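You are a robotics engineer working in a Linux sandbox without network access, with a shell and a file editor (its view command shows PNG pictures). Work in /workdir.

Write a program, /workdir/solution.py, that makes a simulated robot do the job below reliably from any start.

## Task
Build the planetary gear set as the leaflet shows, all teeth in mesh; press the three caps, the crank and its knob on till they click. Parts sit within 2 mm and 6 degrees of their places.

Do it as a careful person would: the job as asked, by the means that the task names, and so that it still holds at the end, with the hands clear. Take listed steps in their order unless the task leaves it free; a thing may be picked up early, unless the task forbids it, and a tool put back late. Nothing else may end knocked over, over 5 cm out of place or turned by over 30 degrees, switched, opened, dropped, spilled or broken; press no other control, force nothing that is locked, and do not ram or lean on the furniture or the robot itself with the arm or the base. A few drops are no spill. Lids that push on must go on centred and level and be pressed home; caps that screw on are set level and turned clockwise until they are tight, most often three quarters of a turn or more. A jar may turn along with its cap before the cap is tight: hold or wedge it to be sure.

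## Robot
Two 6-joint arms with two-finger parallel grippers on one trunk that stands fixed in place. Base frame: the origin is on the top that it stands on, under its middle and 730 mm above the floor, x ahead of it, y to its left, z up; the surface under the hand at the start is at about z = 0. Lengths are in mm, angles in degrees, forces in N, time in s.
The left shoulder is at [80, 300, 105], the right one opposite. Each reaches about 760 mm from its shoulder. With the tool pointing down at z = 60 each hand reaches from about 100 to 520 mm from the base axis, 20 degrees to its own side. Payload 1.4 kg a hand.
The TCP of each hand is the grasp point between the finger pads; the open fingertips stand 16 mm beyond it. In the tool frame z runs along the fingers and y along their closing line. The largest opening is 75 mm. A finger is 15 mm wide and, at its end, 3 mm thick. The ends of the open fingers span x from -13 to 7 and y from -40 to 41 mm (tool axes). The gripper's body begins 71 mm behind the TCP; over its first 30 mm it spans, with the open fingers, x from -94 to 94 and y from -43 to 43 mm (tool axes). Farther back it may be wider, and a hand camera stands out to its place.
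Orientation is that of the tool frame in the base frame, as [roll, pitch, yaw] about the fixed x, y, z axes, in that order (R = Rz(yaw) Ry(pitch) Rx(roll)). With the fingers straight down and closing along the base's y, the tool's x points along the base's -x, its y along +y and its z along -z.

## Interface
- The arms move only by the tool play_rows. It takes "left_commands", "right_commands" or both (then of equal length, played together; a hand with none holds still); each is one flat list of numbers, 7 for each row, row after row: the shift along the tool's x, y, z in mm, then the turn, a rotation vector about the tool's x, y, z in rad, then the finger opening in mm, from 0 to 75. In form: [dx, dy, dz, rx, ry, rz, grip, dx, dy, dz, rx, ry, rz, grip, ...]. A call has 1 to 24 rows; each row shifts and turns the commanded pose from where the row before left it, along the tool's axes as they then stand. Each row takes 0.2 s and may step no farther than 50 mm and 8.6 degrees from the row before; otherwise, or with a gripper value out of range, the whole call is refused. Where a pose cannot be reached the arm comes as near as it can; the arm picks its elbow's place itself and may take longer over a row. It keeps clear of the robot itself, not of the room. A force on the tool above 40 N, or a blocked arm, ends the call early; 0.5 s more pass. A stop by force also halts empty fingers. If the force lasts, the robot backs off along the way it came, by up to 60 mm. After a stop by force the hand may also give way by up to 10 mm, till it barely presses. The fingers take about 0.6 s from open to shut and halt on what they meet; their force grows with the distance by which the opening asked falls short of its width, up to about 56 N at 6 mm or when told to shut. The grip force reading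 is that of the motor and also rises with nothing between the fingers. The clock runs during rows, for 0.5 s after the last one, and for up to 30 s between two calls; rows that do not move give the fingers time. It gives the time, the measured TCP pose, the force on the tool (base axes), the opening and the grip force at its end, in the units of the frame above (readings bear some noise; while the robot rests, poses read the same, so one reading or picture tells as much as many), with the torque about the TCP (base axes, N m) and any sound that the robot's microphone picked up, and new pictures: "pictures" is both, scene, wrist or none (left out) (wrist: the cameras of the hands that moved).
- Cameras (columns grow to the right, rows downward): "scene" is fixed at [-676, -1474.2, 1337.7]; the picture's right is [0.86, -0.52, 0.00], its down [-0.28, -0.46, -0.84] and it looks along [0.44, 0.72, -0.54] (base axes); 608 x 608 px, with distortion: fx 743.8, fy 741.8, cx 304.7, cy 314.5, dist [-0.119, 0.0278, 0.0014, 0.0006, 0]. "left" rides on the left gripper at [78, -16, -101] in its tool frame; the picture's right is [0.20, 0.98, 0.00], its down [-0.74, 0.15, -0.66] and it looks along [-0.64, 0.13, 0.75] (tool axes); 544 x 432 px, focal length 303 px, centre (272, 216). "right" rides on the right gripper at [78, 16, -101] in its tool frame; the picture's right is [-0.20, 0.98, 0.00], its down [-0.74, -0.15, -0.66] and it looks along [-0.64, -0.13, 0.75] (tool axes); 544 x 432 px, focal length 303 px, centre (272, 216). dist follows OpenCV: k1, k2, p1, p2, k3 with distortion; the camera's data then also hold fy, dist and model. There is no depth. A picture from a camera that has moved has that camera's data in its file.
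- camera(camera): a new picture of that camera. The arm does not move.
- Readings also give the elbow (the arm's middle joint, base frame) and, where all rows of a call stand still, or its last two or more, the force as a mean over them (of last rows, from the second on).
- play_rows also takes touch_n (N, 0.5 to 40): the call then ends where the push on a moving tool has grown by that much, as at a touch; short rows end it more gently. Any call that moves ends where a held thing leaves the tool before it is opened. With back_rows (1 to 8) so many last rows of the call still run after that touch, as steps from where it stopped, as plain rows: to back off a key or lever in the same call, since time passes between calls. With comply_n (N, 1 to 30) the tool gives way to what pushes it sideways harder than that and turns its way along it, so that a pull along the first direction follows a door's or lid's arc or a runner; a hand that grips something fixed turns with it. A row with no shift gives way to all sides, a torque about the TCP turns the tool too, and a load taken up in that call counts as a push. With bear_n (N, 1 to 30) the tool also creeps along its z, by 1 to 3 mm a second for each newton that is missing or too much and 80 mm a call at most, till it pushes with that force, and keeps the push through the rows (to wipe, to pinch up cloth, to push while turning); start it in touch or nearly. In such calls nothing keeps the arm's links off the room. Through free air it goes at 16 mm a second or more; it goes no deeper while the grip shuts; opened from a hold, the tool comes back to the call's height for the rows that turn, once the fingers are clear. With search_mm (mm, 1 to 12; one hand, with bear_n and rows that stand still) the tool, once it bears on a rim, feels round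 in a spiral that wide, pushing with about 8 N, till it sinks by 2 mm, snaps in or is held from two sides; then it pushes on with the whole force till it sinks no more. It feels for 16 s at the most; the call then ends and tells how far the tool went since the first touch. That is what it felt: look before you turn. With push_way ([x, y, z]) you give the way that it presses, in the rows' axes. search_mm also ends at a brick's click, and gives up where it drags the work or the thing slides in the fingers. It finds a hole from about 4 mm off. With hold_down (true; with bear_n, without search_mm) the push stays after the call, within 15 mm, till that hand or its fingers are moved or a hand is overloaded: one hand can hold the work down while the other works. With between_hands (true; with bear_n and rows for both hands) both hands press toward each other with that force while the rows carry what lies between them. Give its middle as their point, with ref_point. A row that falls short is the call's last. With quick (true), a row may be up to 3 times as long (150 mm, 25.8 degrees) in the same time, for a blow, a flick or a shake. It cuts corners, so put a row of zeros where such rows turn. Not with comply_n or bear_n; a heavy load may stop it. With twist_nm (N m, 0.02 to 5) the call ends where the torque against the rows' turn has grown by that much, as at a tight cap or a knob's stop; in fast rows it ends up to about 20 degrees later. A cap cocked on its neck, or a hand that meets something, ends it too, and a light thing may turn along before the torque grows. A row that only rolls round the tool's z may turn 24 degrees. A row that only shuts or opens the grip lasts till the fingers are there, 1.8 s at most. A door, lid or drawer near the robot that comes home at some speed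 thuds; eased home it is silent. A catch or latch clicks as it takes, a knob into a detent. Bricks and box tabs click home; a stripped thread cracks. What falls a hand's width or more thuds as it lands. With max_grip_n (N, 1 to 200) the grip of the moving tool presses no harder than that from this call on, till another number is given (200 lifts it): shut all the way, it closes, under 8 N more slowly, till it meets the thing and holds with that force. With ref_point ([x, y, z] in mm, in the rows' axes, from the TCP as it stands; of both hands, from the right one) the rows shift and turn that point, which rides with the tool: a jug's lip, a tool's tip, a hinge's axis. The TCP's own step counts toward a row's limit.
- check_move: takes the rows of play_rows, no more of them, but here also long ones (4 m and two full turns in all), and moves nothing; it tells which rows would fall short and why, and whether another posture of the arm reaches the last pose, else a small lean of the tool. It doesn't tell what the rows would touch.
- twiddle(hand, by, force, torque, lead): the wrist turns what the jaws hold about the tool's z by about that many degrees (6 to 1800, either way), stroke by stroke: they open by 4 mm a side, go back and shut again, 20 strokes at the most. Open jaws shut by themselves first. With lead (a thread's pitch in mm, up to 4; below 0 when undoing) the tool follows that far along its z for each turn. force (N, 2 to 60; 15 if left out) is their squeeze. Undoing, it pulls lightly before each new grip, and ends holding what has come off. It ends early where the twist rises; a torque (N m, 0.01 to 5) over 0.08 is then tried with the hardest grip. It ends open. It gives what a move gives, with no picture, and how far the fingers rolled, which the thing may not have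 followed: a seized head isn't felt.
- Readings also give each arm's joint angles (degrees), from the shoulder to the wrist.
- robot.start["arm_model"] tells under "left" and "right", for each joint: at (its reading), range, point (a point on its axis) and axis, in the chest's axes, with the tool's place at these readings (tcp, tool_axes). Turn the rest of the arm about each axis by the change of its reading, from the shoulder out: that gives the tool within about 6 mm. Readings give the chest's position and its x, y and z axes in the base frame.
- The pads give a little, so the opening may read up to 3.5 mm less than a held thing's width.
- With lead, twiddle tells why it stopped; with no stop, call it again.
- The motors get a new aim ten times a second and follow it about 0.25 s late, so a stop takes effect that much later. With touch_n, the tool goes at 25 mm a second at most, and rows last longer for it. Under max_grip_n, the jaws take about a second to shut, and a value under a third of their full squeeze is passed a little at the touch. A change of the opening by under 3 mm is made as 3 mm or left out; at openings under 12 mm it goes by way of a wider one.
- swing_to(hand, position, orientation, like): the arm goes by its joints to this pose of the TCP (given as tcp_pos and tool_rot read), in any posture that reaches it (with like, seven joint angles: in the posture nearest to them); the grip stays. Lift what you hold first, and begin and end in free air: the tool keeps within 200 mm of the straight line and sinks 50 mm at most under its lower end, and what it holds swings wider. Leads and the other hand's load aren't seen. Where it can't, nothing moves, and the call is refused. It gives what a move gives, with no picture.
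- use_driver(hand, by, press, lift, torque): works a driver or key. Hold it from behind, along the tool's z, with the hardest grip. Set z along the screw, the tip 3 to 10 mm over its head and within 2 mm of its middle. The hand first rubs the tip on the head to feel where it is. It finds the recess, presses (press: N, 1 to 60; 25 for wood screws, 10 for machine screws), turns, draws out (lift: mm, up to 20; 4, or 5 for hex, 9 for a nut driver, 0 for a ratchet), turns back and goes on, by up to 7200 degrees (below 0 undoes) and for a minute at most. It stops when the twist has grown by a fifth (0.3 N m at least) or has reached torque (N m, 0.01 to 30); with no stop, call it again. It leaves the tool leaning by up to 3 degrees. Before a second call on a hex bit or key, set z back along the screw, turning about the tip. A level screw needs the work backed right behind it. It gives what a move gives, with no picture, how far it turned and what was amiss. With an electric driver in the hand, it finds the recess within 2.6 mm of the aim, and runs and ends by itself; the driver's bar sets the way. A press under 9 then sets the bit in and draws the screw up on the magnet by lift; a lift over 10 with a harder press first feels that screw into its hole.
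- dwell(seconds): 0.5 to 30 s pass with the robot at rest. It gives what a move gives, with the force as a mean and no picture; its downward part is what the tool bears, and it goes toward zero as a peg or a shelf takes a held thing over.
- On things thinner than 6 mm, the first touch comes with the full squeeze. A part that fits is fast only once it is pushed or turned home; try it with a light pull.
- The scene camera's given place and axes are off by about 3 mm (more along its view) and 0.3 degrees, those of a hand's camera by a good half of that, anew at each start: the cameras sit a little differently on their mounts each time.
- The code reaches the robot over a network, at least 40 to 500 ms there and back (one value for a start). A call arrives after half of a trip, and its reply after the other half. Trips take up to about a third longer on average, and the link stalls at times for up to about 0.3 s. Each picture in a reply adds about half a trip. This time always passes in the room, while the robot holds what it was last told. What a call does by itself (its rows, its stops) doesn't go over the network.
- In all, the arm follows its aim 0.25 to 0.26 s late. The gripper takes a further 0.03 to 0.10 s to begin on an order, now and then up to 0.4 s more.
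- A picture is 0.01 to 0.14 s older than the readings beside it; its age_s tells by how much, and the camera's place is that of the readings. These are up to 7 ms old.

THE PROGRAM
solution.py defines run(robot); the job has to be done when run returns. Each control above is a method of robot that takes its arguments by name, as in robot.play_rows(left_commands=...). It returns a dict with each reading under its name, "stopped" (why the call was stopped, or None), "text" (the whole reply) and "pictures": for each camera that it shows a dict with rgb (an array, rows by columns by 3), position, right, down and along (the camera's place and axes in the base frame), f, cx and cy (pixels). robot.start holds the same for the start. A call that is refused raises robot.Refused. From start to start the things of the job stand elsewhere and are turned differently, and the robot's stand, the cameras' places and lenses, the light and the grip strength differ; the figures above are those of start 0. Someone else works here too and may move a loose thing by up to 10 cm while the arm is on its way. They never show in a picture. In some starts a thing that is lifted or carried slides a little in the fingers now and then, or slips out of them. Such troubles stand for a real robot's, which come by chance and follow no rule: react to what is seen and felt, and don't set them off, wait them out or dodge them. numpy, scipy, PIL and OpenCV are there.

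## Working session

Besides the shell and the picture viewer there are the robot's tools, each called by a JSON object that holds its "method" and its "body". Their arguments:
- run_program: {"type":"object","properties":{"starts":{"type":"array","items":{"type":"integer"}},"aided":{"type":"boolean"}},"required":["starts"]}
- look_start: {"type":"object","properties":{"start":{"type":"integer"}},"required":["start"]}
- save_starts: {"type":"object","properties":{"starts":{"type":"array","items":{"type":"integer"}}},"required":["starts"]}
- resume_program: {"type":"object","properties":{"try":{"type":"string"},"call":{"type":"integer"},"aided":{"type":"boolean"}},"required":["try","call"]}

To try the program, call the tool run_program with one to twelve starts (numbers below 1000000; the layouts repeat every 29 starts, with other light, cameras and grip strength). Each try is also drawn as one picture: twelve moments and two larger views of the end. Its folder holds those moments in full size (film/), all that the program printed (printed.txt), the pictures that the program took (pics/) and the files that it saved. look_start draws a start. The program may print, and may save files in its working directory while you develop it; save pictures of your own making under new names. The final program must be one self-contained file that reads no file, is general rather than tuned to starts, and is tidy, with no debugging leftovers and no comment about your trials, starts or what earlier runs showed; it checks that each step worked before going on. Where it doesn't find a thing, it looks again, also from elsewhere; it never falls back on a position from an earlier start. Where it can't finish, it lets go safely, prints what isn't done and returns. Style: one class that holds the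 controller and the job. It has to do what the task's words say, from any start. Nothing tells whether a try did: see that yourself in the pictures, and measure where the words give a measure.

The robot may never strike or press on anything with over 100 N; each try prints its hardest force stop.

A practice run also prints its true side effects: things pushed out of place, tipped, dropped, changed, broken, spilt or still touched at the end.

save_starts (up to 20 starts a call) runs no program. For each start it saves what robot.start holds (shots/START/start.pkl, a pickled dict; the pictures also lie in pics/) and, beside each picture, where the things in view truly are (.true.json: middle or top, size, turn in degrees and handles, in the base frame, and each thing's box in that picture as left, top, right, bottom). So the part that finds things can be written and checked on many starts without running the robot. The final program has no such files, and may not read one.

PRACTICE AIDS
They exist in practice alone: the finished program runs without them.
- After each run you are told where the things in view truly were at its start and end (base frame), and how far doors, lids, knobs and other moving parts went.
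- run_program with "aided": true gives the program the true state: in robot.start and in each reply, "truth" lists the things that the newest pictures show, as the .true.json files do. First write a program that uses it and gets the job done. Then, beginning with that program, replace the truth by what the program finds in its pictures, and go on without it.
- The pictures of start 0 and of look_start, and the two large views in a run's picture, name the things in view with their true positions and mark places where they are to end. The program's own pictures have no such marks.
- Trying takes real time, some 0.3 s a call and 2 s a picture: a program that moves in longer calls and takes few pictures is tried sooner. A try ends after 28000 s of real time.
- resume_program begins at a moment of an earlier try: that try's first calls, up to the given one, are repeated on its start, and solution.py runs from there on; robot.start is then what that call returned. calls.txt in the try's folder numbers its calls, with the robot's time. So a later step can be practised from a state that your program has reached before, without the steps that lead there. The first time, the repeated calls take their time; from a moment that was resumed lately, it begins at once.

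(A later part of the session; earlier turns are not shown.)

```bash
cd /workdir && cat src/e_job.py
```

```text
# ---------------------------------------------------------------- the job

LIFT, GAPE, SLACKEN = 45.0, 14.0, 6.0
TOUCH, RELAY_COST = 10, 6
CELL, GRID_START, GRID_SIZE = 8.0, np.array([-80, -720, 0]), (112, 181, 42)
# The robot's own mast and shoulders.
ROBOT_POSTS = np.array([(0, 0, 0, 60, 800), (60, 300, 0, 72, 220), (60, -300, 0, 72, 220)], float)
LOW_AIR = (0, 0, 0, 2000, 32)
# How far a part may be from where it is expected: before the calibration, after it, and in a close look.
ROUGH, FAIR, FINE = (20, 20, 12, 3, 3, 15), (8, 8, 3, 1.2, 1.2, 15), (4, 4, 0.4, 0.25, 0.25, 8)
# Postures to look from: distance and bearing from the shoulder (outward above zero), and the opening.
OUTLOOKS = [(300, 12, 75), (335, -15, 0), (335, -42, 0), (270, -66, 0), (200, -42, 75), (135, -8, 0), (230, 35, 75)]
PARKING = (230, 35)


class Setback(Exception):
    """A step did not work out; the job may go on from a new look."""


class Lost(Setback):
    """Something has to be looked for all over the table."""


class Moved(Setback):
    """Something is elsewhere now."""


class Awkward(Setback):
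    """The part has to be gripped anew."""


class GearBuilder:
    """Surveys the table, then fetches, fits and checks the parts one by one."""

    def __init__(self, robot):
        self.robot = robot
        self.arms = [Record(name=name, side=side, errors=np.zeros(len(ERROR_SPREAD)), grip=75.0, held=None,
                            parked=False) for name, side in SIDES.items()]
        self.take_readings(robot.start)
        for arm in self.arms:
            arm.mount = arm.given_mount = inverse(arm.read) @ camera_pose(robot.start["pictures"][arm.name])
        self.base = None
        self.loose, self.fitted, self.sightings, self.shunned = [], [], [], []
        self.room = np.full(GRID_SIZE, 500.0)
        self.surveys = self.clicks = 0

    # ------------------------------------------------------------ moving

    def take_readings(self, reply):
        self.reply = reply
        for arm in self.arms:
            rotation = Rotation.from_euler("xyz", reply[f"{arm.name}_tool_rot"], degrees=True).as_matrix()
            arm.read, arm.opening = pose(reply[f"{arm.name}_tcp_pos"], rotation), reply[f"{arm.name}_opening"]
            arm.force = np.array(reply[f"{arm.name}_wrist_force"])

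    def tool(self, arm, joints=None):
        """Where the tool truly is, now or at these joint readings."""
        joints = joints_for(arm.side, arm.read) if joints is None else joints
        return shift(*arm.errors[10:]) @ chain(arm.side, joints + bending(arm.side, joints) @ arm.errors[:10])[2]

    def joints_to_read(self, arm, tool):
        """The joint readings at which the tool is truly at this pose."""
        joints = true = joints_for(arm.side, shift(*-arm.errors[10:]) @ tool)
        if np.isnan(true).any():
            raise Setback(f"a pose is beyond the {arm.name} arm")
        for _ in range(2):
            joints = true - bending(arm.side, joints) @ arm.errors[:10]
        return joints

    def play(self, arm, path, start=None, **options):
        """Moves the tool through poses, given as they would read; tells why it stopped, if it did.

        The rows are steps from the pose that is read now, so each move makes up for the lag of the last.
        """
        steps = [inverse(before) @ after for before, after in zip([arm.read if start is None else start] + path, path)]
        rows = [np.r_[step[:3, 3], np.radians(turn_vector(step)), arm.grip] for step in steps]
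        for first in range(0, len(rows), 24):
            commands = {f"{arm.name}_commands": np.concatenate(rows[first:first + 24]).tolist()}
            self.take_readings(self.robot.play_rows(**commands, **options))
            self.clicks += any(sound in self.reply["text"] for sound in ("snap", "click"))
            if self.reply["stopped"] or "out of reach" in self.reply["text"]:
                return self.reply["stopped"] or "out of reach"
        return None

    def glide(self, arm, tool, stride=10.0, **options):
        """Moves the tool straight to a true pose."""
        step = offset(chain(arm.side, self.joints_to_read(arm, tool))[2], arm.read)
        count = math.ceil(max(np.linalg.norm(step[:3]) / stride, np.linalg.norm(step[3:]) / 4, 1))
        return self.play(arm, [nudged(arm.read, step * (k + 1) / count) for k in range(count)], **options)

    def settle(self, arm, tool, tolerance=0.5):
        """Corrects the lag of the soft joints until the tool is at a true pose."""
        for _ in range(8):
            now = self.tool(arm)
            step = offset(tool, now)
            if math.hypot(*step[:2]) < tolerance and abs(step[2]) < 2 * tolerance and np.linalg.norm(step[3:]) < 0.6:
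                return
            if self.glide(arm, nudged(now, step if np.linalg.norm(step[:3]) > 2.5 else 0.75 * step)):
                raise Setback(f"the {arm.name} hand was stopped")

    def set_grip(self, arm, opening):
        arm.grip = float(np.clip(opening, 0, 75))
        self.play(arm, [arm.read])

    def press(self, arm, force):
        """Pushes straight down with the fingertips and eases off again; the soft joints are the spring."""
        joints = joints_for(arm.side, arm.read)
        places, axes, tool = chain(arm.side, joints)
        torques = -force * np.cross(axes, apply(tool, [0, 0, 13]) - places)[:, 2]
        strain = np.clip(joints + 1.06 * torques / STIFFNESS, LOWEST + 1, HIGHEST - 1) - joints
        path = [chain(arm.side, joints + share * strain)[2] for share in np.linspace(0, 1, 3 + int(force / 4))]
        if not self.play(arm, path[1:] + path[-1:] * 4):
            self.play(arm, path[-2::-1], start=path[-1])

    def rise(self, arm, height):
        """Lifts the tool straight up, as far toward that height as the arm allows."""
        goals = [shift(z=share * height) @ self.tool(arm) for share in (1, 0.8, 0.6, 0.4, 0.2)]
        for goal in [goal for goal in goals if self.margins(arm, goal).min() > 0.5][:1] * 3:
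            if goal[2, 3] - self.tool(arm)[2, 3] > 4:
                self.glide(arm, goal, 8)

    def travel(self, arm, joints):
        """Takes the arm to these joint readings by the lowest way that is clear; the other arm parks first."""
        for other in self.arms:
            if other is not arm and self.surveys:
                self.park(other)
        arm.parked = False
        ends, posts = (joints_for(arm.side, arm.read), joints), np.vstack([self.posts(arm.held), LOW_AIR])
        wanted = min(14, *self.clearance(arm, ends, posts) - 1)
        routes = [np.array(start + end[::-1]) for start in self.ways_out(arm, ends[0])
                  for end in self.ways_out(arm, ends[1])]
        lengths = [np.cumsum(np.r_[0, np.abs(np.diff(route, axis=0) * [1.3, 1.3, 1.3, 1, 1, 0.7]).max(axis=1) + 1e-6])
                   for route in routes]
        best, best_gap = None, -np.inf
        for route, length in sorted(zip(routes, lengths), key=lambda pair: pair[1][-1]):
            count = math.ceil(length[-1] / (2.6 if arm.held else 3.4)) + 1
            share = np.arange(1, count + 1) / count
            along = length[-1] * (share - 0.4 * np.sin(2 * np.pi * share) / (2 * np.pi))
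            postures = np.array([np.interp(along, length, column) for column in route.T]).T
            gap = self.clearance(arm, postures, posts).min()
            if gap > best_gap:
                best, best_gap = postures, gap
            if gap >= wanted:
                break
        stopped = self.play(arm, [chain(arm.side, posture)[2] for posture in best])
        if stopped:
            self.shunned.append((arm, self.tool(arm, joints)))
            raise Setback(f"the {arm.name} arm did not get there ({stopped})")

    def ways_out(self, arm, joints):
        """Ways from a posture up into free air, as lists of postures."""
        ways = [[joints]]
        higher = joints_for(arm.side, shift(z=30) @ chain(arm.side, joints)[2])
        if np.all((higher > LOWEST + 1) & (higher < HIGHEST - 1)):
            ways.append([joints, higher])
        drawn_in = np.r_[joints[0], 0, 93, 80, 90, joints[5]]
        return ways + [ways[-1] + [ways[-1][-1] + share * (drawn_in - ways[-1][-1])] for share in (0.25, 0.55, 1)]

    def outlook(self, arm, distance, bearing, yaw=0):
        """The joint readings that hold the hand high over the table, its camera looking down and ahead."""
        x, y = circle(distance, 1, 60, 300, bearing)[0]
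        tool = tool_at(x, arm.side * y, 160, arm.side * (bearing + yaw), distance / 28 - 5)
        return joints_for(arm.side, tool)

    def park(self, arm):
        if not arm.parked:
            arm.parked = True
            self.travel(arm, self.outlook(arm, *PARKING))
            arm.parked = True

    # ------------------------------------------------------------ keeping clear

    def posts(self, without=None):
        parts = [self.base] * (self.base is not None) + self.fitted + self.loose
        return np.vstack([ROBOT_POSTS] + [posts_of(part.kind, self.place_of(part))
                                          for part in parts if part is not without])

    def place_of(self, part):
        return self.base.pose @ part.seat if any(part is other for other in self.fitted) else part.pose

    def gaps(self, tools, balls, posts):
        """For each tool pose, how far the balls stay from the table and the posts, and from all else."""
        points = np.einsum("nij,bj->nbi", tools[:, :3, :3], balls[:, :3]) + tools[:, None, :3, 3]
        low, high = points.min(axis=(0, 1))[:2], points.max(axis=(0, 1))[:2]
        reach = (posts[:, 2] + posts[:, 3] + balls[:, 3].max() + 30)[:, None]
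        near = np.all((posts[:, :2] > low - reach) & (posts[:, :2] < high + reach), axis=1)
        hard = np.minimum(points[..., 2], distances(points, posts[near]) if near.any() else np.inf)
        soft = ndimage.map_coordinates(self.room, np.moveaxis((points - GRID_START) / CELL, -1, 0), order=1,
                                       mode="nearest")
        return (hard - balls[:, 3]).min(axis=1), (soft - balls[:, 3]).min(axis=1)

    def clearance(self, arm, postures, posts):
        """How far the hand and its load stay from everything, in each of these postures."""
        balls = [finger_balls(*sorted([arm.opening, max(arm.grip, arm.opening * (arm.held is not None))])),
                 body_balls(arm.side)]
        if arm.held:
            points = arm.held.kind.shape.points
            balls.append(np.pad(apply(arm.in_hand, points[::max(1, len(points) // 70)]), ((0, 0), (0, 1))))
        return np.minimum(*self.gaps(np.array([self.tool(arm, posture) for posture in postures]),
                                     np.vstack(balls), posts))

    def margins(self, arm, tools):
        """How far each joint stays from its ends at these true tool poses."""
        joints = joints_for(arm.side, shift(*-arm.errors[10:]) @ tools) - arm.errors[:6]
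        return np.nan_to_num(np.minimum(joints - LOWEST, HIGHEST - joints), nan=-99)

    def effort(self, arm, tools, openings, lift, posts):
        """The cost of working at each tool pose, coming from so far above it; infinite where it can't be done."""
        shape, tools = tools.shape[:-2], tools.reshape(-1, 4, 4)
        margins = np.minimum(self.margins(arm, tools), self.margins(arm, shift(z=lift) @ tools))
        usable = (margins.min(axis=1) > 2.5) & (np.abs(tools[:, 2, 1]) < 0.15) & (tools[:, 2, 2] < -0.3)
        cost, tools = np.full(len(tools), np.inf), tools[usable]
        if len(tools):
            tips, tips_room = self.gaps(tools, finger_balls(*openings), posts)
            body, body_room = self.gaps(tools, body_balls(arm.side), posts)
            room = np.minimum(tips_room, body_room)
            total = ((np.degrees(np.arccos(np.minimum(-tools[:, 2, 2], 1))) / 22) ** 2
                     + 4 * ramp((margins[usable] * [1, 1, 1, 2.5, 1, 1]).min(axis=1), 16, 2) ** 2
                     + 2 * ramp(tips, 3, 0.5) ** 2 + 6 * ramp(body, 22, 2) ** 2 + (np.maximum(22 - room, 0) / 7) ** 2)
            for other, tool in self.shunned:
                apart = (np.linalg.norm(tools[:, :3, 3] - tool[:3, 3], axis=1) / 80
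                         + np.linalg.norm(tools[:, :3, :3] - tool[:3, :3], axis=(1, 2)) / 0.9)
                total += 5 * (other is arm) * ramp(apart, 1.5, 0.5)
            cost[usable] = np.where((tips > 0.3) & (body > 2), total, np.inf)
        return cost.reshape(shape)

    # ------------------------------------------------------------ looking

    def look(self, arm):
        picture = self.robot.camera(camera=arm.name)["pictures"][arm.name]
        arm.read = camera_pose(picture) @ inverse(arm.given_mount)
        view = develop(picture)
        view.arm, view.joints, view.opening = arm, joints_for(arm.side, arm.read), arm.opening
        self.aim(view)
        return view

    def aim(self, view):
        """Gives a view its pose by the newest calibration, and the mask of what the hand hides in it."""
        view.tool = self.tool(view.arm, view.joints)
        view.pose = view.tool @ view.arm.mount
        mask = cover(view, fingers(view.opening), view.tool)
        view.hand = grown(mask, 5)
        view.hand[250:] = grown(mask, 15)[250:]
        view.hand[325:] = 1
        view.hidden = view.hand
        if view.arm.held:
            load = cover(view, view.arm.held.kind.shape, view.tool @ view.arm.in_hand)
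            view.hidden = np.maximum(view.hand, grown(load, 5))

    def calibrate_mount(self, arm, views):
        """Finds how the camera truly sits on the hand, from the fingers' outlines."""
        steps = []
        for view in views:
            hand = Record(shape=fingers(view.opening), colour="finger")
            below = np.zeros_like(view.hidden)
            below[290:] = 1
            fit = match(view, [member(hand, below)], view.tool, (2, 2, 2, 0.2, 0.2, 0.2), (10, 6, 4, 2.5, 2, 2))
            if fit and fit.share > 0.5 and view.opening > 50:
                steps.append(offset(inverse(fit.pose) @ view.pose, arm.mount))
        if steps:
            arm.mount = nudged(arm.mount, np.median(steps, axis=0))
```

```bash
cd /workdir && cat src/f_see.py
```

```text
    def sight(self, view, part, fit):
        """Keeps a fit of something that stands on the table, to calibrate the arms by."""
        seen = nudged(fit.pose, np.linalg.solve(fit.information + np.diag(np.repeat([15.0, 8], 3) ** -2), fit.pull))
        part.mark = part.mark or Record(pose=at_rest(part.kind, fit.pose))
        lever = np.eye(6)
        lever[:3, 3:] = np.radians(np.cross(np.eye(3), seen[:3, 3] - view.tool[:3, 3] - [0, 0, 150])).T
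        noise = lever @ np.diag([0.4, 0.4, 0.4, 0.15, 0.15, 0.15]) ** 2 @ lever.T
        noise += np.diag([0, 0, 0, 0.2, 0.2, 0.2 if part.kind.period > 30 else 100]) ** 2
        self.sightings.append(Record(
            arm=view.arm, joints=view.joints, bending=bending(view.arm.side, view.joints), mark=part.mark,
            relative=inverse(view.pose) @ nearest_copy(part.kind, seen, part.mark.pose, twins=True),
            information=np.linalg.solve(np.eye(6) + fit.information @ noise, fit.information)))

    def calibrate(self, softnesses=(400, 40, 12)):
        """Solves for the arms' errors and the marks' places that explain all sightings best."""
        marks = {id(sighting.mark): sighting.mark for sighting in self.sightings}
        count = len(ERROR_SPREAD)
        columns = {key: 2 * count + 3 * index + np.arange(3) for index, key in enumerate(marks)}
        for softness in softnesses:
            stiffness = np.r_[np.tile(ERROR_SPREAD ** -2.0, 2), np.full(3 * len(marks), 1e-3)]
            normal = np.diag(stiffness)
            right = -stiffness * np.r_[self.arms[0].errors, self.arms[1].errors, np.zeros(3 * len(marks))]
            for sighting in self.sightings:
                arm = sighting.arm
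                places, axes, tool = chain(arm.side, sighting.joints + sighting.bending @ arm.errors[:10])
                seen = tool @ arm.mount @ sighting.relative
                twists = np.c_[np.radians(np.cross(axes, seen[:3, 3] - places)), axes].T
                slopes = np.c_[twists @ sighting.bending, np.eye(6)[:, :3], -np.eye(6)[:, [0, 1, 5]]]
                miss = offset(sighting.mark.pose, shift(*arm.errors[10:]) @ seen)
                weight = sighting.information / (1 + miss @ sighting.information @ miss / softness)
                index = np.r_[count * (arm is self.arms[1]) + np.arange(count), columns[id(sighting.mark)]]
                normal[np.ix_(index, index)] += slopes.T @ weight @ slopes
                right[index] += slopes.T @ weight @ miss
            step = np.linalg.solve(normal, right)
            for arm, change in zip(self.arms, step[:2 * count].reshape(2, -1)):
                arm.errors = arm.errors + change
            for key, mark in marks.items():
                x, y, yaw = step[columns[key]]
                mark.pose = nudged(mark.pose, np.array([x, y, 0, 0, 0, yaw]))

    @staticmethod
    def likeliest_twin(view, part, place, hidden):
        """Adds what this view tells of a part's detail; gives the turn that all views so far ask for."""
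        if not part.kind.detail:
            return np.eye(4)
        part.evidence = part.evidence + twin_evidence(view, part.kind, place, hidden)
        best = int(np.argmax(part.evidence))
        part.evidence = np.roll(part.evidence, -best)
        return part.kind.twins[best]

    # ------------------------------------------------------------ surveying

    def survey(self):
        """Looks over the table with both hands, each time from other places, and lists what lies there."""
        views, aside = [], wrap(13.0 * self.surveys, 30)
        for arm in self.arms:
            for distance, bearing, opening in OUTLOOKS:
                arm.grip = arm.grip if arm.held else opening
                self.travel(arm, self.outlook(arm, distance, bearing + aside, 2 * aside))
                views.append(self.look(arm))
            if not self.surveys:
                self.calibrate_mount(arm, views[-len(OUTLOOKS):])
        arm.parked = self.arms[0].parked = True
        self.surveys += 1
        self.loose = [arm.held for arm in self.arms if arm.held]
        wanted = [BASE] * (not self.fitted) + STEPS[len(self.fitted):]
        for kind in (BASE, RING, CARRIER, SUN, CRANK, PLANET, CAP, KNOB):
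            count = sum(other is kind for other in wanted) - sum(part.kind is kind for part in self.loose)
            if count:
                self.loose += self.gather(views, kind, count)
        for view in views:
            self.aim(view)
        if self.fitted:
            for view in sorted(views, key=lambda view: -shows(view, BASE, self.base.pose)):
                if self.follow_set(view, FAIR) or self.search_set(view):
                    break
        else:
            self.base = next((part for part in self.loose if part.kind is BASE), None)
            self.loose = [part for part in self.loose if part is not self.base]
        for part in self.loose + [self.base] * (self.base is not None and not self.fitted):
            if part.mark:
                part.pose = nearest_copy(part.kind, part.mark.pose, part.pose, twins=True)
        self.map_room(views)

    def gather(self, views, kind, count):
        """The likeliest parts of a kind in these views, up to the count; each find betters the calibration."""
        parts, gate = [], 70 if kind.period >= 10 and kind is not PLANET else 22
        for view in views:
            self.aim(view)
            known = len(self.sightings)
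            for fit in detect(view, kind, ROUGH):
                found = Record(kind=kind, pose=at_rest(kind, fit.pose), mark=None, score=0.0,
                               evidence=np.zeros(len(kind.twins)))
                if self.fitted and math.dist(middle_of(found)[:2], self.base.pose[:2, 3]) < 65:
                    continue
                part = min(parts, key=lambda part: math.dist(middle_of(part), middle_of(found)), default=None)
                if part is None or math.dist(middle_of(part), middle_of(found)) > gate:
                    part = found
                    parts.append(part)
                grounded = on_table(view, kind, fit.pose)
                part.score += fit.score ** 2 * (0.08 + grounded)
                seen = nearest_copy(kind, fit.pose, part.pose, twins=True)
                part.pose = part.pose @ self.likeliest_twin(view, part, seen, view.hidden)
                if grounded > 0.6 and fit.score > 0.55 and tilt(fit.pose) < 30:
                    self.sight(view, part, fit)
            if len(self.sightings) > known:
                self.calibrate()
                for part in parts:
                    if part.mark:
                        part.pose = nearest_copy(kind, part.mark.pose, part.pose, twins=True)
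        return sorted(parts, key=lambda part: -part.score)[:count]

    def map_room(self, views):
        """Maps how far each point is from what is not the job's: the leaflets behind the mat, and all else.

        Wherever no view shows mat or wood, something may stand that rises as steeply as a leaflet.
        """
        cells = np.moveaxis(np.indices(GRID_SIZE[:2] + (1,)), 0, -1)[:, :, 0] * CELL + GRID_START
        mat, wood = np.zeros((2,) + GRID_SIZE[:2])
        for view in views:
            spots = project(view, cells)
            shown = (sample(view.hidden, spots, 1.0) < 0.1) & (apply(inverse(view.pose), cells)[..., 2] > 50)
            for seen, colour in ((mat, "mat"), (wood, "wood")):
                np.maximum(seen, shown * sample(cv2.blur(likeness(view, colour), (5, 5)), spots), out=seen)
        labels = ndimage.label(ndimage.binary_opening(mat > 0.6, iterations=2))[0]
        green = labels == np.argmax(np.bincount(labels.ravel())[1:], axis=0) + 1 if labels.any() else labels == 0
        x = cells[..., 0]
        far = np.percentile((x * green).max(axis=0)[green.any(axis=0)], 60)
        own = distances(cells, self.posts() * [1, 1, 1, 1, 0] + [0, 0, 0, 0, 100]) < 16
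        free = ndimage.binary_opening((mat + wood > 0.6) | own | (x < 170), iterations=2, border_value=1)
        heights = np.maximum(np.minimum(2.1 * CELL * ndimage.distance_transform_edt(~free), 135),
                             np.minimum(2.1 * (x - far), 280) * ~free)
        self.room = CELL * ndimage.distance_transform_edt(np.arange(1, GRID_SIZE[2] + 1) * CELL > heights[..., None])

    # ------------------------------------------------------------ close looks

    def inspect(self, arm):
        """Takes a picture and brings up to date the load, the calibration, the set and the loose parts in it."""
        view = self.look(arm)
        if arm.held:
            self.follow_load(view)
        parts = [part for part in self.loose if part is not arm.held and shows(view, part.kind, part.pose) > 0.3
                 and math.dist(middle_of(part), view.pose[:3, 3]) < 330]
        fits = [(part, self.follow_part(view, part)) for part in parts]
        if shows(view, BASE, self.base.pose) > 0.2:
            fits.append((self.base, self.follow_set(view, FAIR)))
        fits = [(part, fit) for part, fit in fits if fit]
        for part, fit in fits:
            if part.mark and math.dist(part.mark.pose[:2, 3], fit.pose[:2, 3]) > 12:
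                part.mark = None
            if tilt(fit.pose) < 30:
                self.sight(view, part, fit)
        before = view.pose
        self.calibrate((40, 12))
        self.aim(view)
        view.seen = []
        for part, fit in fits:
            place = view.pose @ inverse(before) @ fit.pose
            part.pose = at_rest(part.kind, place)
            if self.follow_set(view, FINE) if part is self.base else self.fix_part(view, part, place):
                view.seen.append(part)
        return view

    def follow_part(self, view, part):
        """The fit of a loose part near where it was last seen."""
        turns = (0, 1 / 3, -1 / 3) if 0 < part.kind.period <= 30 else (0,)
        return best_match(view, part.kind, [part.pose @ spin(2, part.kind.period * share) for share in turns], FAIR)

    def fix_part(self, view, part, place):
        """Takes a loose part's pose from a close fit that starts at this place."""
        fit = match(view, [member(part.kind, view.hidden)], place, FINE, (2.5, 2, 2), expected=part.pose)
        if fit:
            part.pose = at_rest(part.kind, fit.pose @ self.likeliest_twin(view, part, fit.pose, view.hidden))
        return fit

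    def members(self, view, place):
        """The base and the parts on it, each with the mask of what may hide it."""
        group, hidden = [], view.hidden
        for part in self.fitted[::-1]:
            play = (0.4 if part.kind is RING else 0.2, 3.0 if part.kind.period else 0.01)
            group.insert(0, member(part.kind, hidden, part.seat, play, part.home[:2, 3]))
            hidden = np.maximum(hidden, grown(cover(view, part.kind.shape, place @ part.seat), 3))
        return [member(BASE, hidden)] + group

    def match_set(self, view, start, slack):
        """The fit of the base with all that is on it, if it convinces."""
        group = self.members(view, start)
        fit = match(view, group, start, slack, (2.5, 2, 2) if slack is FINE else (12, 8, 5, 3, 2, 2))
        if fit and fit.count > 60 and fit.share > 0.5 and group[0].share > 0.45:
            fit.group = group
            return fit
        return None

    def follow_set(self, view, slack):
        """Takes the pose of the base, and how its parts are turned, from this view."""
        fit = self.match_set(view, self.base.pose, slack)
        if fit and slack is FINE:
            for part, one in zip(self.fitted, fit.group[1:]):
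                if one.count > 20 and one.share > 0.55:
                    part.seat = one.seat
                    part.seat = part.seat @ self.likeliest_twin(view, part, fit.pose @ part.seat, one.hidden)
        if fit:
            self.base.pose = fit.pose if slack is FINE else at_rest(BASE, fit.pose)
        if fit and slack is FINE and len(self.fitted) < 2:
            self.base.pose = fit.pose @ self.likeliest_twin(view, self.base, fit.pose, view.hidden)
        return fit

    def search_set(self, view):
        """Looks for the set all over this view, in case it has been moved."""
        starts = [pose(found.pose[:3, 3] * [1, 1, 0]) @ spin(2, heading(self.base.pose) + angle)
                  for found in detect(view, RING if self.fitted else BASE, ROUGH) for angle in range(-50, 61, 10)]
        fits = [fit for fit in (self.match_set(view, start, FAIR) for start in starts) if fit]
        if fits:
            best = max(fits, key=lambda fit: fit.count - abs(wrap(heading(fit.pose) - heading(self.base.pose))) / 3)
            self.base.pose, self.base.mark = at_rest(BASE, best.pose), None
            self.base.evidence = 0 * self.base.evidence
        return bool(fits)

    def follow_load(self, view):
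        """Measures how the held part sits in the fingers; it may have slid or swung in them."""
        arm, kind = view.arm, view.arm.held.kind
        pads = view.tool @ shift(z=10)
        seat = shift(z=-10) @ arm.gripped
        last = view.tool @ arm.in_hand @ inverse(seat)

        def attempt(start, slack):
            return match(view, [member(kind, view.hand, seat)], start, slack, axes=pads[:3, :3], expected=pads)

        fit = attempt(last, (1.0, 0.4, 0.4, 0.7, 1.5, 2.5))
        if not fit or fit.share < 0.55 or math.dist(fit.pose[:3, 3], pads[:3, 3]) > 1.8:
            slips = [shift(x, 0, z) @ spin(1, swing) for x, z in ((0, 0), (0, 4), (5, 0), (-5, 0))
                     for swing in (0, 12, -12)]
            fits = [attempt(last @ slip, (2, 0.4, 3, 1, 6, 4)) for slip in slips]
            slid = max((other for other in fits if other), key=lambda other: other.count, default=None)
            if slid and (not fit or slid.count > 1.25 * fit.count + 2 or fit.share > 0.55):
                fit, arm.gripped = slid, inverse(view.tool) @ slid.pose @ seat
        if not fit or fit.count < 6:
            raise Setback(f"the {kind.name} does not show in the fingers")
        twin = self.likeliest_twin(view, arm.held, fit.pose @ seat, view.hand)
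        arm.in_hand, arm.gripped = inverse(view.tool) @ fit.pose @ seat @ twin, arm.gripped @ twin
        self.aim(view)
        return fit
```

```bash
cd /workdir && cat src/g_do.py; cat wrap.py; cat mk.sh; cat ed.py
```

```text
    # ------------------------------------------------------------ planning

    def seats(self, kind):
        """Where the next part of this kind may sit, in the base's axes."""
        def on_base(wanted):
            return [part.seat for part in self.fitted if part.kind is wanted]

        pins = [pin for pin in PINS if all(math.dist(pin, seat[:2, 3]) > 10 for seat in on_base(kind))]
        if kind is PLANET:
            return [shift(*pin, PLATE) @ spin(2, 15 + 3 * wrap(heading(on_base(RING)[0]), 10)) for pin in pins]
        if kind is SUN:
            phases = [np.exp(12j * math.radians(15 - heading(seat))) for seat in on_base(PLANET)]
            return [shift(z=PLATE) @ spin(2, np.angle(sum(phases), deg=True) / 12)]
        if kind is CAP:
            return [shift(*pin, 29.7) for pin in pins]
        if kind is CRANK:
            ways = heading(on_base(SUN)[0]) + np.arange(0, 360, 90)
            return [shift(z=41.5) @ spin(2, min(ways, key=lambda way: abs(wrap(way + 90, 120))))]
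        if kind is KNOB:
            return [on_base(CRANK)[0] @ shift(CRANK_REACH, 0, 9)]
        return [shift(z=PLATE if kind is RING else 20)]

    def hover(self, seat):
        """How high over a seat a part clears all that stands on the base."""
        tops = [apply(part.seat, part.kind.shape.points)[:, 2].max() for part in self.fitted]
        return max([36.0] + tops) + 15 - seat[2, 3]

    def table_effort(self, arm, part, tools):
        width = part.kind.width
        return self.effort(arm, tools, (width, width + GAPE), LIFT, self.posts(part))

    def seat_effort(self, arm, part, seat, tools):
        """The cost of fitting a part with these tool poses; a flat line of sight tells little of its place."""
        kind, tools = part.kind, shift(z=part.kind.release) @ tools
        flatness = -tools[..., 2, :3] @ unit(arm.mount[:3, 3])
        return (self.effort(arm, tools, (kind.width, kind.width + SLACKEN), self.hover(seat) - kind.release,
                            self.posts(part)) + (np.maximum(flatness + 0.7, 0) / 0.17) ** 2)

    def free_rests(self, part):
        """Poses on free spots of the table where a part could be put down, as an array of spots by turns."""
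        kind = part.kind
        spots = np.array([(x, y, 40) for x in range(200, 441, 40) for y in range(-240, 361, 60)], float)
        radius = np.linalg.norm((kind.shape.points - kind.middle)[:, :2], axis=1).max()
        room = np.minimum(distances(spots * [1, 1, 0], self.posts(part)),
                          self.room[tuple(((spots - GRID_START) / CELL).astype(int).T)]) - radius
        spots = spots[np.argsort(-np.minimum(room, 60) + np.hypot(*(spots[:, :2] - [300, 0]).T) / 20)[:14]]
        rests = [at_rest(kind, part.pose)] + [rest for rest in kind.rests if abs(tilt(rest) - tilt(part.pose)) > 45]
        turned = [spin(2, yaw) @ shift(*-apply(rest, kind.middle)[:2]) @ rest for rest in rests[:1]
                  for yaw in range(0, 360 if 45 < tilt(rest) < 135 else max(kind.period, 1), 30)]
        return np.array([shift(x, y) @ np.array(turned) for x, y, _ in spots])

    def plan(self, kind):
        """Chooses the part, the arm and the grip; and a place to put it down, if no one grip will do."""
        parts = [part for part in self.loose if part.kind is kind]
        if not parts or not self.base:
            raise Lost(f"the {kind.name if self.base else 'base'} is not to be seen")
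        takes = np.array([[self.table_effort(arm, part, part.pose @ kind.grips) for arm in self.arms]
                          for part in parts]) + np.array([2 * ramp(part.score, 0.5, 0) for part in parts])[:, None, None, None]
        gives = np.array([np.min([self.seat_effort(arm, parts[0], seat, self.base.pose @ seat @ kind.grips)
                                  for seat in self.seats(kind)], axis=(0, 1)) for arm in self.arms])
        onward, rests = gives, None
        if (takes + gives[:, None]).min() > takes.min() + gives.min() + RELAY_COST or takes.min() == np.inf:
            part = parts[np.argmin(takes.min(axis=(1, 2, 3)))]
            rests = self.free_rests(part)
            stops = np.array([np.concatenate([self.table_effort(arm, part, spot[:, None, None] @ kind.grips)
                                              for spot in rests]).min(axis=1) for arm in self.arms])
            for _ in range(2):
                relays = stops + RELAY_COST + (stops + onward[:, None]).min(axis=(0, 2))[:, None]
                onward = np.minimum(gives, relays.min(axis=1))
        total = takes + onward[:, None]
        which, hand, copy, variant = np.unravel_index(np.argmin(total), total.shape)
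        if total.min() == np.inf:
            raise Lost(f"no hand can take the {kind.name} to its place")
        direct = gives[hand, variant] <= onward[hand, variant]
        rest = None if direct else rests.reshape(-1, 4, 4)[np.argmin(relays[hand, :, variant])]
        return parts[which], self.arms[hand], kind.grips[copy, variant], rest

    # ------------------------------------------------------------ picking and putting down

    def find(self, arm, part):
        """Looks for a loose part under the hand; tells how far it lies from where it was expected."""
        expected = part.pose
        view = self.inspect(arm)
        if not any(part is other for other in view.seen):
            others = [middle_of(other) for other in self.loose + self.fitted if other is not part]
            places = [at_rest(part.kind, fit.pose) for fit in detect(view, part.kind, FAIR)]
            places = [place for place in places
                      if all(math.dist(apply(place, part.kind.middle), other) > 12 for other in others)
                      and math.dist(place[:2, 3], self.base.pose[:2, 3]) > 60]
            if not places:
                raise Lost(f"the {part.kind.name} is no longer there")
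            place = min(places, key=lambda place: math.dist(place[:3, 3], expected[:3, 3]))
            part.pose, part.mark = nearest_copy(part.kind, place, expected, twins=True), None
            if math.dist(place[:3, 3], expected[:3, 3]) > 25:
                part.evidence = 0 * part.evidence
        step = offset(nearest_copy(part.kind, part.pose, expected) if not part.kind.period else part.pose, expected)
        return np.linalg.norm(step * [1, 1, 1, 0.6, 0.6, 0.6])

    def pick(self, arm, part, grip):
        """Takes a loose part; tells False if it lies otherwise than planned, so that a new plan is due."""
        kind = part.kind
        arm.grip = kind.width + GAPE
        self.travel(arm, self.joints_to_read(arm, shift(z=LIFT) @ part.pose @ grip))
        for height in (LIFT, 14, 0):
            planned = part.pose
            if height < LIFT:
                self.descend(arm, shift(z=height) @ part.pose @ grip)
            try:
                moved = self.find(arm, part)
            except Lost:
                self.rise(arm, LIFT - height)
                raise
            if not kind.period and tilt(part.pose) < 45:
                part.pose = nearest_copy(kind, part.pose, planned)
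            if moved > (20, 8, 4)[(LIFT, 14, 0).index(height)]:
                self.rise(arm, LIFT - height)
                return False
        self.settle(arm, part.pose @ grip, 0.7)
        self.set_grip(arm, 0)
        if not -4.5 < arm.opening - kind.width < 2:
            self.set_grip(arm, kind.width + GAPE)
            self.rise(arm, LIFT)
            raise Setback(f"the fingers did not close on the {kind.name}")
        step = offset(inverse(self.tool(arm)) @ part.pose @ grip, np.eye(4)) * [1, 0, 1, 0, 1, 0]
        arm.held, arm.in_hand, part.mark = part, nudged(np.eye(4), step) @ inverse(grip), None
        arm.gripped, arm.looks = arm.in_hand, 0
        self.rise(arm, LIFT)
        self.check_hold(arm)
        self.inspect(arm)
        return True

    def descend(self, arm, tool):
        """Goes down to a true pose, with a care for anything in the way."""
        self.settle(arm, shift(z=self.tool(arm)[2, 3] - tool[2, 3]) @ tool, 1.2)
        if self.glide(arm, shift(z=2) @ tool, 5, touch_n=TOUCH):
            raise Setback(f"something is in the way of the {arm.name} hand")
        self.settle(arm, tool, 0.8)

    def check_hold(self, arm):
        part = arm.held
        if arm.opening < part.kind.width - 5:
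            arm.held = None
            self.loose = [other for other in self.loose if other is not part]
            raise Lost(f"the {part.kind.name} slipped out of the fingers")

    def let_go(self, arm, lift):
        part, arm.held = arm.held, None
        part.pose = self.tool(arm) @ arm.in_hand
        self.set_grip(arm, part.kind.width + SLACKEN)
        self.rise(arm, lift)

    def put_down(self, arm, rests):
        """Puts the held part on the table, in the easiest of these poses."""
        part = arm.held
        tools = np.concatenate([copies(part.kind, rest) for rest in rests]) @ inverse(arm.in_hand)
        costs = self.table_effort(arm, part, tools)
        if costs.min() == np.inf:
            raise Setback(f"the {part.kind.name} cannot be put down there")
        tool = tools[np.argmin(costs)]
        self.travel(arm, self.joints_to_read(arm, shift(z=LIFT) @ tool))
        self.check_hold(arm)
        self.inspect(arm)
        self.descend(arm, shift(z=3) @ tool)
        self.glide(arm, shift(z=-0.5) @ tool, touch_n=TOUCH)
        self.let_go(arm, LIFT)
        part.pose = at_rest(part.kind, part.pose)

    # ------------------------------------------------------------ fitting

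    def choose_seat(self, arm):
        """The seat, in the base's axes, that the held part gets to most easily."""
        part = arm.held
        options = [(cost, copy) for seat in self.seats(part.kind) for cost, copy in zip(
            self.seat_effort(arm, part, seat, self.base.pose @ copies(part.kind, seat) @ inverse(arm.in_hand)),
            copies(part.kind, seat))]
        cost, seat = min(options, key=lambda option: option[0])
        if cost == np.inf:
            raise Awkward(f"the {part.kind.name} cannot be fitted as it is held")
        return seat

    def over(self, arm, seat, height):
        """The tool pose that holds the load so high over its seat."""
        return shift(z=height) @ self.base.pose @ seat @ inverse(arm.in_hand)

    def view_set(self, arm):
        view = self.inspect(arm)
        if not any(part is self.base for part in view.seen):
            raise Moved("the set has been moved") if self.search_set(view) else Lost("the set is not to be seen")
        return view

    def line_up(self, arm):
        """Brings the held part just over the place where it starts to fit; gives its seat."""
        kind = arm.held.kind
        for _ in range(4):
            seat = self.choose_seat(arm)
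            self.travel(arm, self.joints_to_read(arm, self.over(arm, seat, self.hover(seat))))
            self.check_hold(arm)
            self.view_set(arm)
            seat = self.choose_seat(arm) if self.astray(arm, seat) > 15 else self.nearest_seat(kind, seat)
            if self.astray(arm, seat) < 15:
                break
        else:
            raise Setback(f"the {kind.name} does not come over its place")
        self.descend(arm, self.over(arm, seat, kind.entry + 3.5))
        for _ in range(4):
            self.view_set(arm)
            seat = self.nearest_seat(kind, seat)
            astray = self.astray(arm, seat)
            self.settle(arm, self.over(arm, seat, kind.entry + 2.5), 0.35)
            if astray < 1.2:
                return seat
        raise Setback(f"the {kind.name} does not line up")

    def nearest_seat(self, kind, seat):
        options = np.concatenate([copies(kind, other) for other in self.seats(kind)])
        return min(options, key=lambda option: np.linalg.norm(offset(option, seat)))

    def astray(self, arm, seat):
        step = offset(self.tool(arm) @ arm.in_hand, self.base.pose @ seat)
        return np.linalg.norm(step * [1, 1, 0, 0.4, 0.4, 0.4])

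    def height_over(self, arm, seat):
        return (self.tool(arm) @ arm.in_hand - self.base.pose @ seat)[2, 3]

    def lower(self, arm, seat, end):
        """Lowers the held part toward a height over its seat, working it in where it catches; tells how far it got.

        The strain is how far the command has run ahead of the soft arm: 8 mm push with some 5 N.
        """
        height, strain, wiggles = self.height_over(arm, seat), 0.0, 0
        while height > end + 0.8 and strain < 12:
            wanted = max(end, height - 6)
            if self.glide(arm, self.over(arm, seat, wanted), 2.5):
                return self.height_over(arm, seat)
            if strain + self.height_over(arm, seat) - wanted > 7 and height > end + 2 and wiggles < 2:
                wiggles += 1
                self.wiggle(arm, self.base.pose @ seat @ shift(z=height), 1.2 * wiggles, 5 * wiggles)
                strain -= 3
            height = self.height_over(arm, seat)
            strain = max(0.0, strain + height - wanted)
        if strain > 2:
            self.play(arm, [shift(z=(strain + 3 * wiggles) * share) @ arm.read for share in (0.5, 1)])
        return height

    def wiggle(self, arm, axis, radius, angle):
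        """Moves the tool round in a small circle and turns it to and fro about a part's axis."""
        centre = pose((arm.read @ inverse(self.tool(arm)) @ axis)[:3, 3])
        self.play(arm, [centre @ shift(*circle(radius * math.sin(math.pi * k / 18) ** 0.5, 1, start=40 * k)[0])
                        @ spin(2, angle * math.sin(math.pi * k / 9)) @ inverse(centre) @ arm.read
                        for k in range(1, 18)] + [arm.read])

    def fit_in(self, arm):
        """Puts the held part on its seat, presses it home if it clicks, and lets go."""
        part, kind = arm.held, arm.held.kind
        seat, clicks = self.line_up(arm), self.clicks
        height = self.lower(arm, seat, kind.release)
        self.base.mark = None
        if height > min(kind.release + 3, kind.entry - 2.5):
            self.rise(arm, self.hover(seat) - height)
            raise Setback(f"the {kind.name} did not go on")
        for force in (16, 20, 24, 28, 32):
            if kind.clicks and self.clicks == clicks:
                self.press(arm, force)
        self.let_go(arm, self.hover(seat) - height - 5)
        self.loose = [other for other in self.loose if other is not part]
        part.seat = part.home = seat
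        part.clicked, part.sure, part.arm, part.presses = self.clicks > clicks, False, arm, 0
        self.fitted.append(part)

    def rise_over_seat(self, view, part):
        """How far the highest side of a part's foot stands over its seat; None if it is not there at all."""
        seat = self.base.pose @ part.seat
        fits = [match(view, [member(part.kind, view.hidden)], shift(z=height) @ seat, (0.3, 0.3, 6, 1.5, 1.5, 8),
                      expected=seat) for height in np.arange(0, part.kind.entry + 3, 4)]
        fit = max((fit for fit in fits if fit), key=lambda fit: fit.count, default=None)
        if not fit or fit.share < 0.45:
            return None
        radius = np.abs(part.kind.shape.points[:, 1]).max()
        return (fit.pose - seat)[2, 3] + radius * math.sin(math.radians(tilt(inverse(seat) @ fit.pose)))

    def check_seat(self, part):
        """Looks how the newest part sits, and presses on it if it is not home."""
        height = self.rise_over_seat(self.view_set(part.arm), part)
        if height is None:
            self.fitted.pop()
            raise Lost(f"the {part.kind.name} is not in its place")
        if height < 1.6 and (part.clicked or not part.kind.clicks or part.presses >= 2):
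            part.sure = True
        else:
            self.press_on(part, height)

    def press_on(self, part, height):
        """Presses on top of a part with the empty fingers."""
        kind, clicks = part.kind, self.clicks
        opening, tools = kind.thumbs
        part.presses += 1
        place = self.base.pose @ part.seat
        costs = np.array([self.effort(arm, place @ tools, (opening, opening), self.hover(part.seat), self.posts(part))
                          + 3 * (arm is not part.arm) for arm in self.arms])
        if costs.min() == np.inf:
            raise Setback(f"no hand can press on the {kind.name}")
        hand, *index = np.unravel_index(np.argmin(costs), costs.shape)
        arm = part.arm = self.arms[hand]

        def above(lift):
            return shift(z=lift) @ self.base.pose @ part.seat @ tools[tuple(index)]

        arm.grip = opening
        self.travel(arm, self.joints_to_read(arm, above(max(height + 12, self.hover(part.seat) - 5))))
        self.view_set(arm)
        self.descend(arm, above(height + 5))
        self.view_set(arm)
        self.settle(arm, above(height + 3))
        self.glide(arm, above(height - 4), 2.5)
        if kind.clicks:
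            self.press(arm, 26 + 4 * min(part.presses, 2))
        else:
            self.glide(arm, above(-3), 2.5)
            self.wiggle(arm, place, 1, 8)
        part.clicked |= self.clicks > clicks
        self.base.mark = None
        self.rise(arm, self.hover(part.seat))

    # ------------------------------------------------------------ the whole job

    def next_step(self):
        """Does what comes next for the part whose turn it is."""
        if self.fitted and not self.fitted[-1].sure:
            self.check_seat(self.fitted[-1])
            return
        arm = next((arm for arm in self.arms if arm.held), None)
        if arm is None:
            part, arm, grip, rest = self.plan(STEPS[len(self.fitted)])
            if not self.pick(arm, part, grip):
                return
            if rest is not None:
                self.put_down(arm, [rest])
                return
        try:
            self.fit_in(arm)
        except Awkward:
            self.put_down(arm, self.free_rests(arm.held).reshape(-1, 4, 4))

    def done(self):
        return sum(part.sure for part in self.fitted)

    def build(self):
        tries, lost = 0, not self.surveys
        while self.done() < len(STEPS) and tries < 10:
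            done = self.done()
            try:
                if lost:
                    self.survey()
                lost = False
                self.next_step()
            except Setback as setback:
                print(f"Setback: {setback}")
                lost = lost or isinstance(setback, Lost)
            tries = 0 if self.done() > done else tries + 1
        for arm in self.arms:
            if arm.held:
                self.let_go(arm, 20)
            self.park(arm)


def run(robot):
    GearBuilder(robot).build()


# ======== dev wrapper ========
import re,pickle,time,traceback,sys,os
np.set_printoptions(precision=2,suppress=True,linewidth=200)
G=GearBuilder
class Proxy:
    def __init__(s,r): s.r=r; s.start=r.start; s.Refused=r.Refused; s.log=[{k:v for k,v in r.start.items() if k!='pictures'}]; s.n=0; s.t=0; s.verbose=1
    def __getattr__(s,name):
        def f(**k):
            rep=getattr(s.r,name)(**k); s.n+=1; s.t=rep.get('clock',s.t)
            s.log.append(dict({a:b for a,b in rep.items() if a!='pictures'},_name=name,_args=k,_cam={a:b for p in rep.get('pictures',{}).values() for a,b in p.items() if a!='rgb'}))
            if name=='play_rows':
                h='left' if 'left_commands' in k else 'right'
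                extra=[l for l in rep['text'].split('\n') if ':' not in l or not l.startswith(('left','right','chest','clock'))]
                extra=[l for l in extra if l.strip() and not l.startswith('stops so far')]
                if 'bear_n' in k or extra or rep['stopped']:
                    say('     ',[a for a in k if 'comm' not in a],len(k[h+'_commands'])//7,'z',rep[h+'_tcp_pos'][2],'F',rep[h+'_wrist_force'],'o',rep[h+'_opening'],rep['stopped'] or '',' | '.join(extra)[:330])
            return rep
        return f
P=None; OUT=None
def say(*a): print(f'[{P.n} {P.t:.0f}]',*a,file=OUT,flush=True)
def fp(m): return f'({m[0,3]:.1f},{m[1,3]:.1f},{m[2,3]:.1f} h{heading(m):.1f} t{tilt(m):.1f})'
def ft(m): return f'({m[0,3]:.0f},{m[1,3]:.0f},{m[2,3]:.0f} yaw{heading(m@DOWN):.0f} pitch{math.degrees(math.asin(-m[2,0])):.0f})'
def hook(name,before=None,after=None):
    f=getattr(G,name)
    def g(self,*a,**k):
        if before: before(self,*a,**k)
        r=f(self,*a,**k)
        if after: after(self,r,*a,**k)
        return r
    setattr(G,name,g)
def a_survey(s,r):
    say('SURVEY',s.surveys,'sightings',len(s.sightings),'cpu',round(time.process_time()))
    for p in [s.base]*(s.base is not None)+s.loose: say('   ',p.kind.name,fp(p.pose),round(p.score,2),p.evidence if p.kind.detail else '')
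    for a in s.arms: say('   ',a.name,a.errors,offset(a.mount,a.given_mount))
hook('survey',after=a_survey)
hook('plan',after=lambda s,r,k: say('PLAN',k.name,fp(r[0].pose),r[1].name,ft(r[0].pose@r[2]),'rest',None if r[3] is None else fp(r[3]),'cpu',round(time.process_time())))
hook('find',after=lambda s,r,a,p: say('  find',fp(p.pose),'moved %.1f'%r,p.evidence if p.kind.detail else ''))
def b_load(s,v): s._ih=v.arm.in_hand; s._gr=v.arm.gripped
hook('follow_load',b_load,lambda s,r,v: say('  load',offset(v.arm.in_hand@inverse(s._ih)@shift(z=10),shift(z=10)),f'{r.share:.2f}/{r.count}','SLID' if np.abs(v.arm.gripped-s._gr).max()>1e-6 else '',v.arm.held.evidence if v.arm.held.kind.detail else ''))
hook('follow_set',after=lambda s,r,v,sl: (sl is FINE or not r) and s.base and math.dist(v.tool[:2,3],s.base.pose[:2,3])<90 and say('  set',fp(s.base.pose),r and ' '.join(f'{o.share:.2f}/{o.count}' for o in r.group),[round(heading(p.seat),1) for p in s.fitted if p.kind.period],s.base.evidence if len(s.fitted)<2 else ''))
hook('line_up',after=lambda s,r,a: say('  lined',fp(r),ft(s.tool(a)),offset(s.tool(a)@a.in_hand,s.base.pose@r)))
hook('lower',after=lambda s,r,a,seat,e: say('  lowered %.1f'%r,offset(s.tool(a)@a.in_hand,s.base.pose@seat)))
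hook('rise_over_seat',after=lambda s,r,v,p: say('SEAT',p.kind.name,r and round(r,1),p.clicked))
hook('press',lambda s,a,f: setattr(s,'_z',(a.read,s.clicks)),lambda s,r,a,f: say('  press',f,'F',P.log[-2].get(a.name+'_mean force'),'peak',(np.array(P.log[-2][a.name+'_tcp_pos'])-s._z[0][:3,3]).round(1),'after',offset(a.read,s._z[0]).round(1),'SNAP'*(s.clicks>s._z[1])))
hook('wiggle',lambda s,a,ax,r,an: say('  wiggle',r,an,a.force,a.read[2,3]))
hook('press_on',lambda s,p,h: say('PRESS_ON',p.kind.name,h))
ROOMS={}
class PK(pickle.Pickler):
    def persistent_id(s,o):
        for i,k in enumerate(KINDS):
            if o is k: return i
        if o is P: return -1
        if isinstance(o,np.ndarray) and o.shape==GRID_SIZE:
            if id(o) not in ROOMS: ROOMS[id(o)]=(f'room{len(ROOMS)}.npy',o); np.save(ROOMS[id(o)][0],o.astype('f2'))
            return ROOMS[id(o)][0]
def loadstate(f):
    class UP(pickle.Unpickler):
        def persistent_load(s,i): return np.load(os.path.dirname(f)+'/'+i).astype(float) if isinstance(i,str) else P if i<0 else KINDS[i]
    g=G.__new__(G); g.__dict__=UP(open(f,'rb')).load(); return g
def ckpt(s,tag):
    d=dict(s.__dict__); d['reply']={k:v for k,v in d['reply'].items() if k!='pictures'}
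    if type(P.r).__name__!='Replay': PK(open(f'{tag}{P.n}.pkl','wb')).dump(d)
hook('next_step',lambda s:ckpt(s,'state')); hook('look',lambda s,a:ckpt(s,'look'))
RESUME=None
def real_run(robot):
    if RESUME:
        g=loadstate(RESUME); P.n=int(re.findall(r'\d+',RESUME)[-1]); P.log=P.log*(P.n+1)
    else: g=G(robot)
    main(g)
def main(g): g.build()
def run(robot):
    global P,OUT,print
    P=Proxy(robot); OUT=open('dev.txt','w'); import builtins
    def print(*a,**k):
        builtins.print(*a,**k)
        if 'file' not in k: builtins.print(f'[{P.n}] >>',*a,file=OUT,flush=True)
    try: real_run(P)
    except Exception: print(traceback.format_exc()[-900:])
    finally:
        say('END cpu',round(time.process_time()))
        if type(robot).__name__!='Replay': pickle.dump(P.log,open('log.pkl','wb'))
cd /workdir; cat src/a_geo.py src/b_parts.py src/c_vis.py src/d_arm.py src/e_job.py src/f_see.py src/g_do.py > clean.py
if [ "$1" = final ]; then cp clean.py solution.py; else cat clean.py wrap.py $1 > solution.py; fi; python -m py_compile solution.py
def sub(f,a,b,n=1):
    f='/workdir/'+f; s=open(f).read(); assert a in s,(f,a); open(f,'w').write(s.replace(a,b) if n==0 else s.replace(a,b,n))
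def between(f,a,b,new):
    f='/workdir/'+f; s=open(f).read(); i=s.index(a); j=s.index(b,i) if b else len(s); open(f,'w').write(s[:i]+new+s[j:])
A,B,C,D,E,F,G=['src/'+n+'.py' for n in('a_geo','b_parts','c_vis','d_arm','e_job','f_see','g_do')]
```

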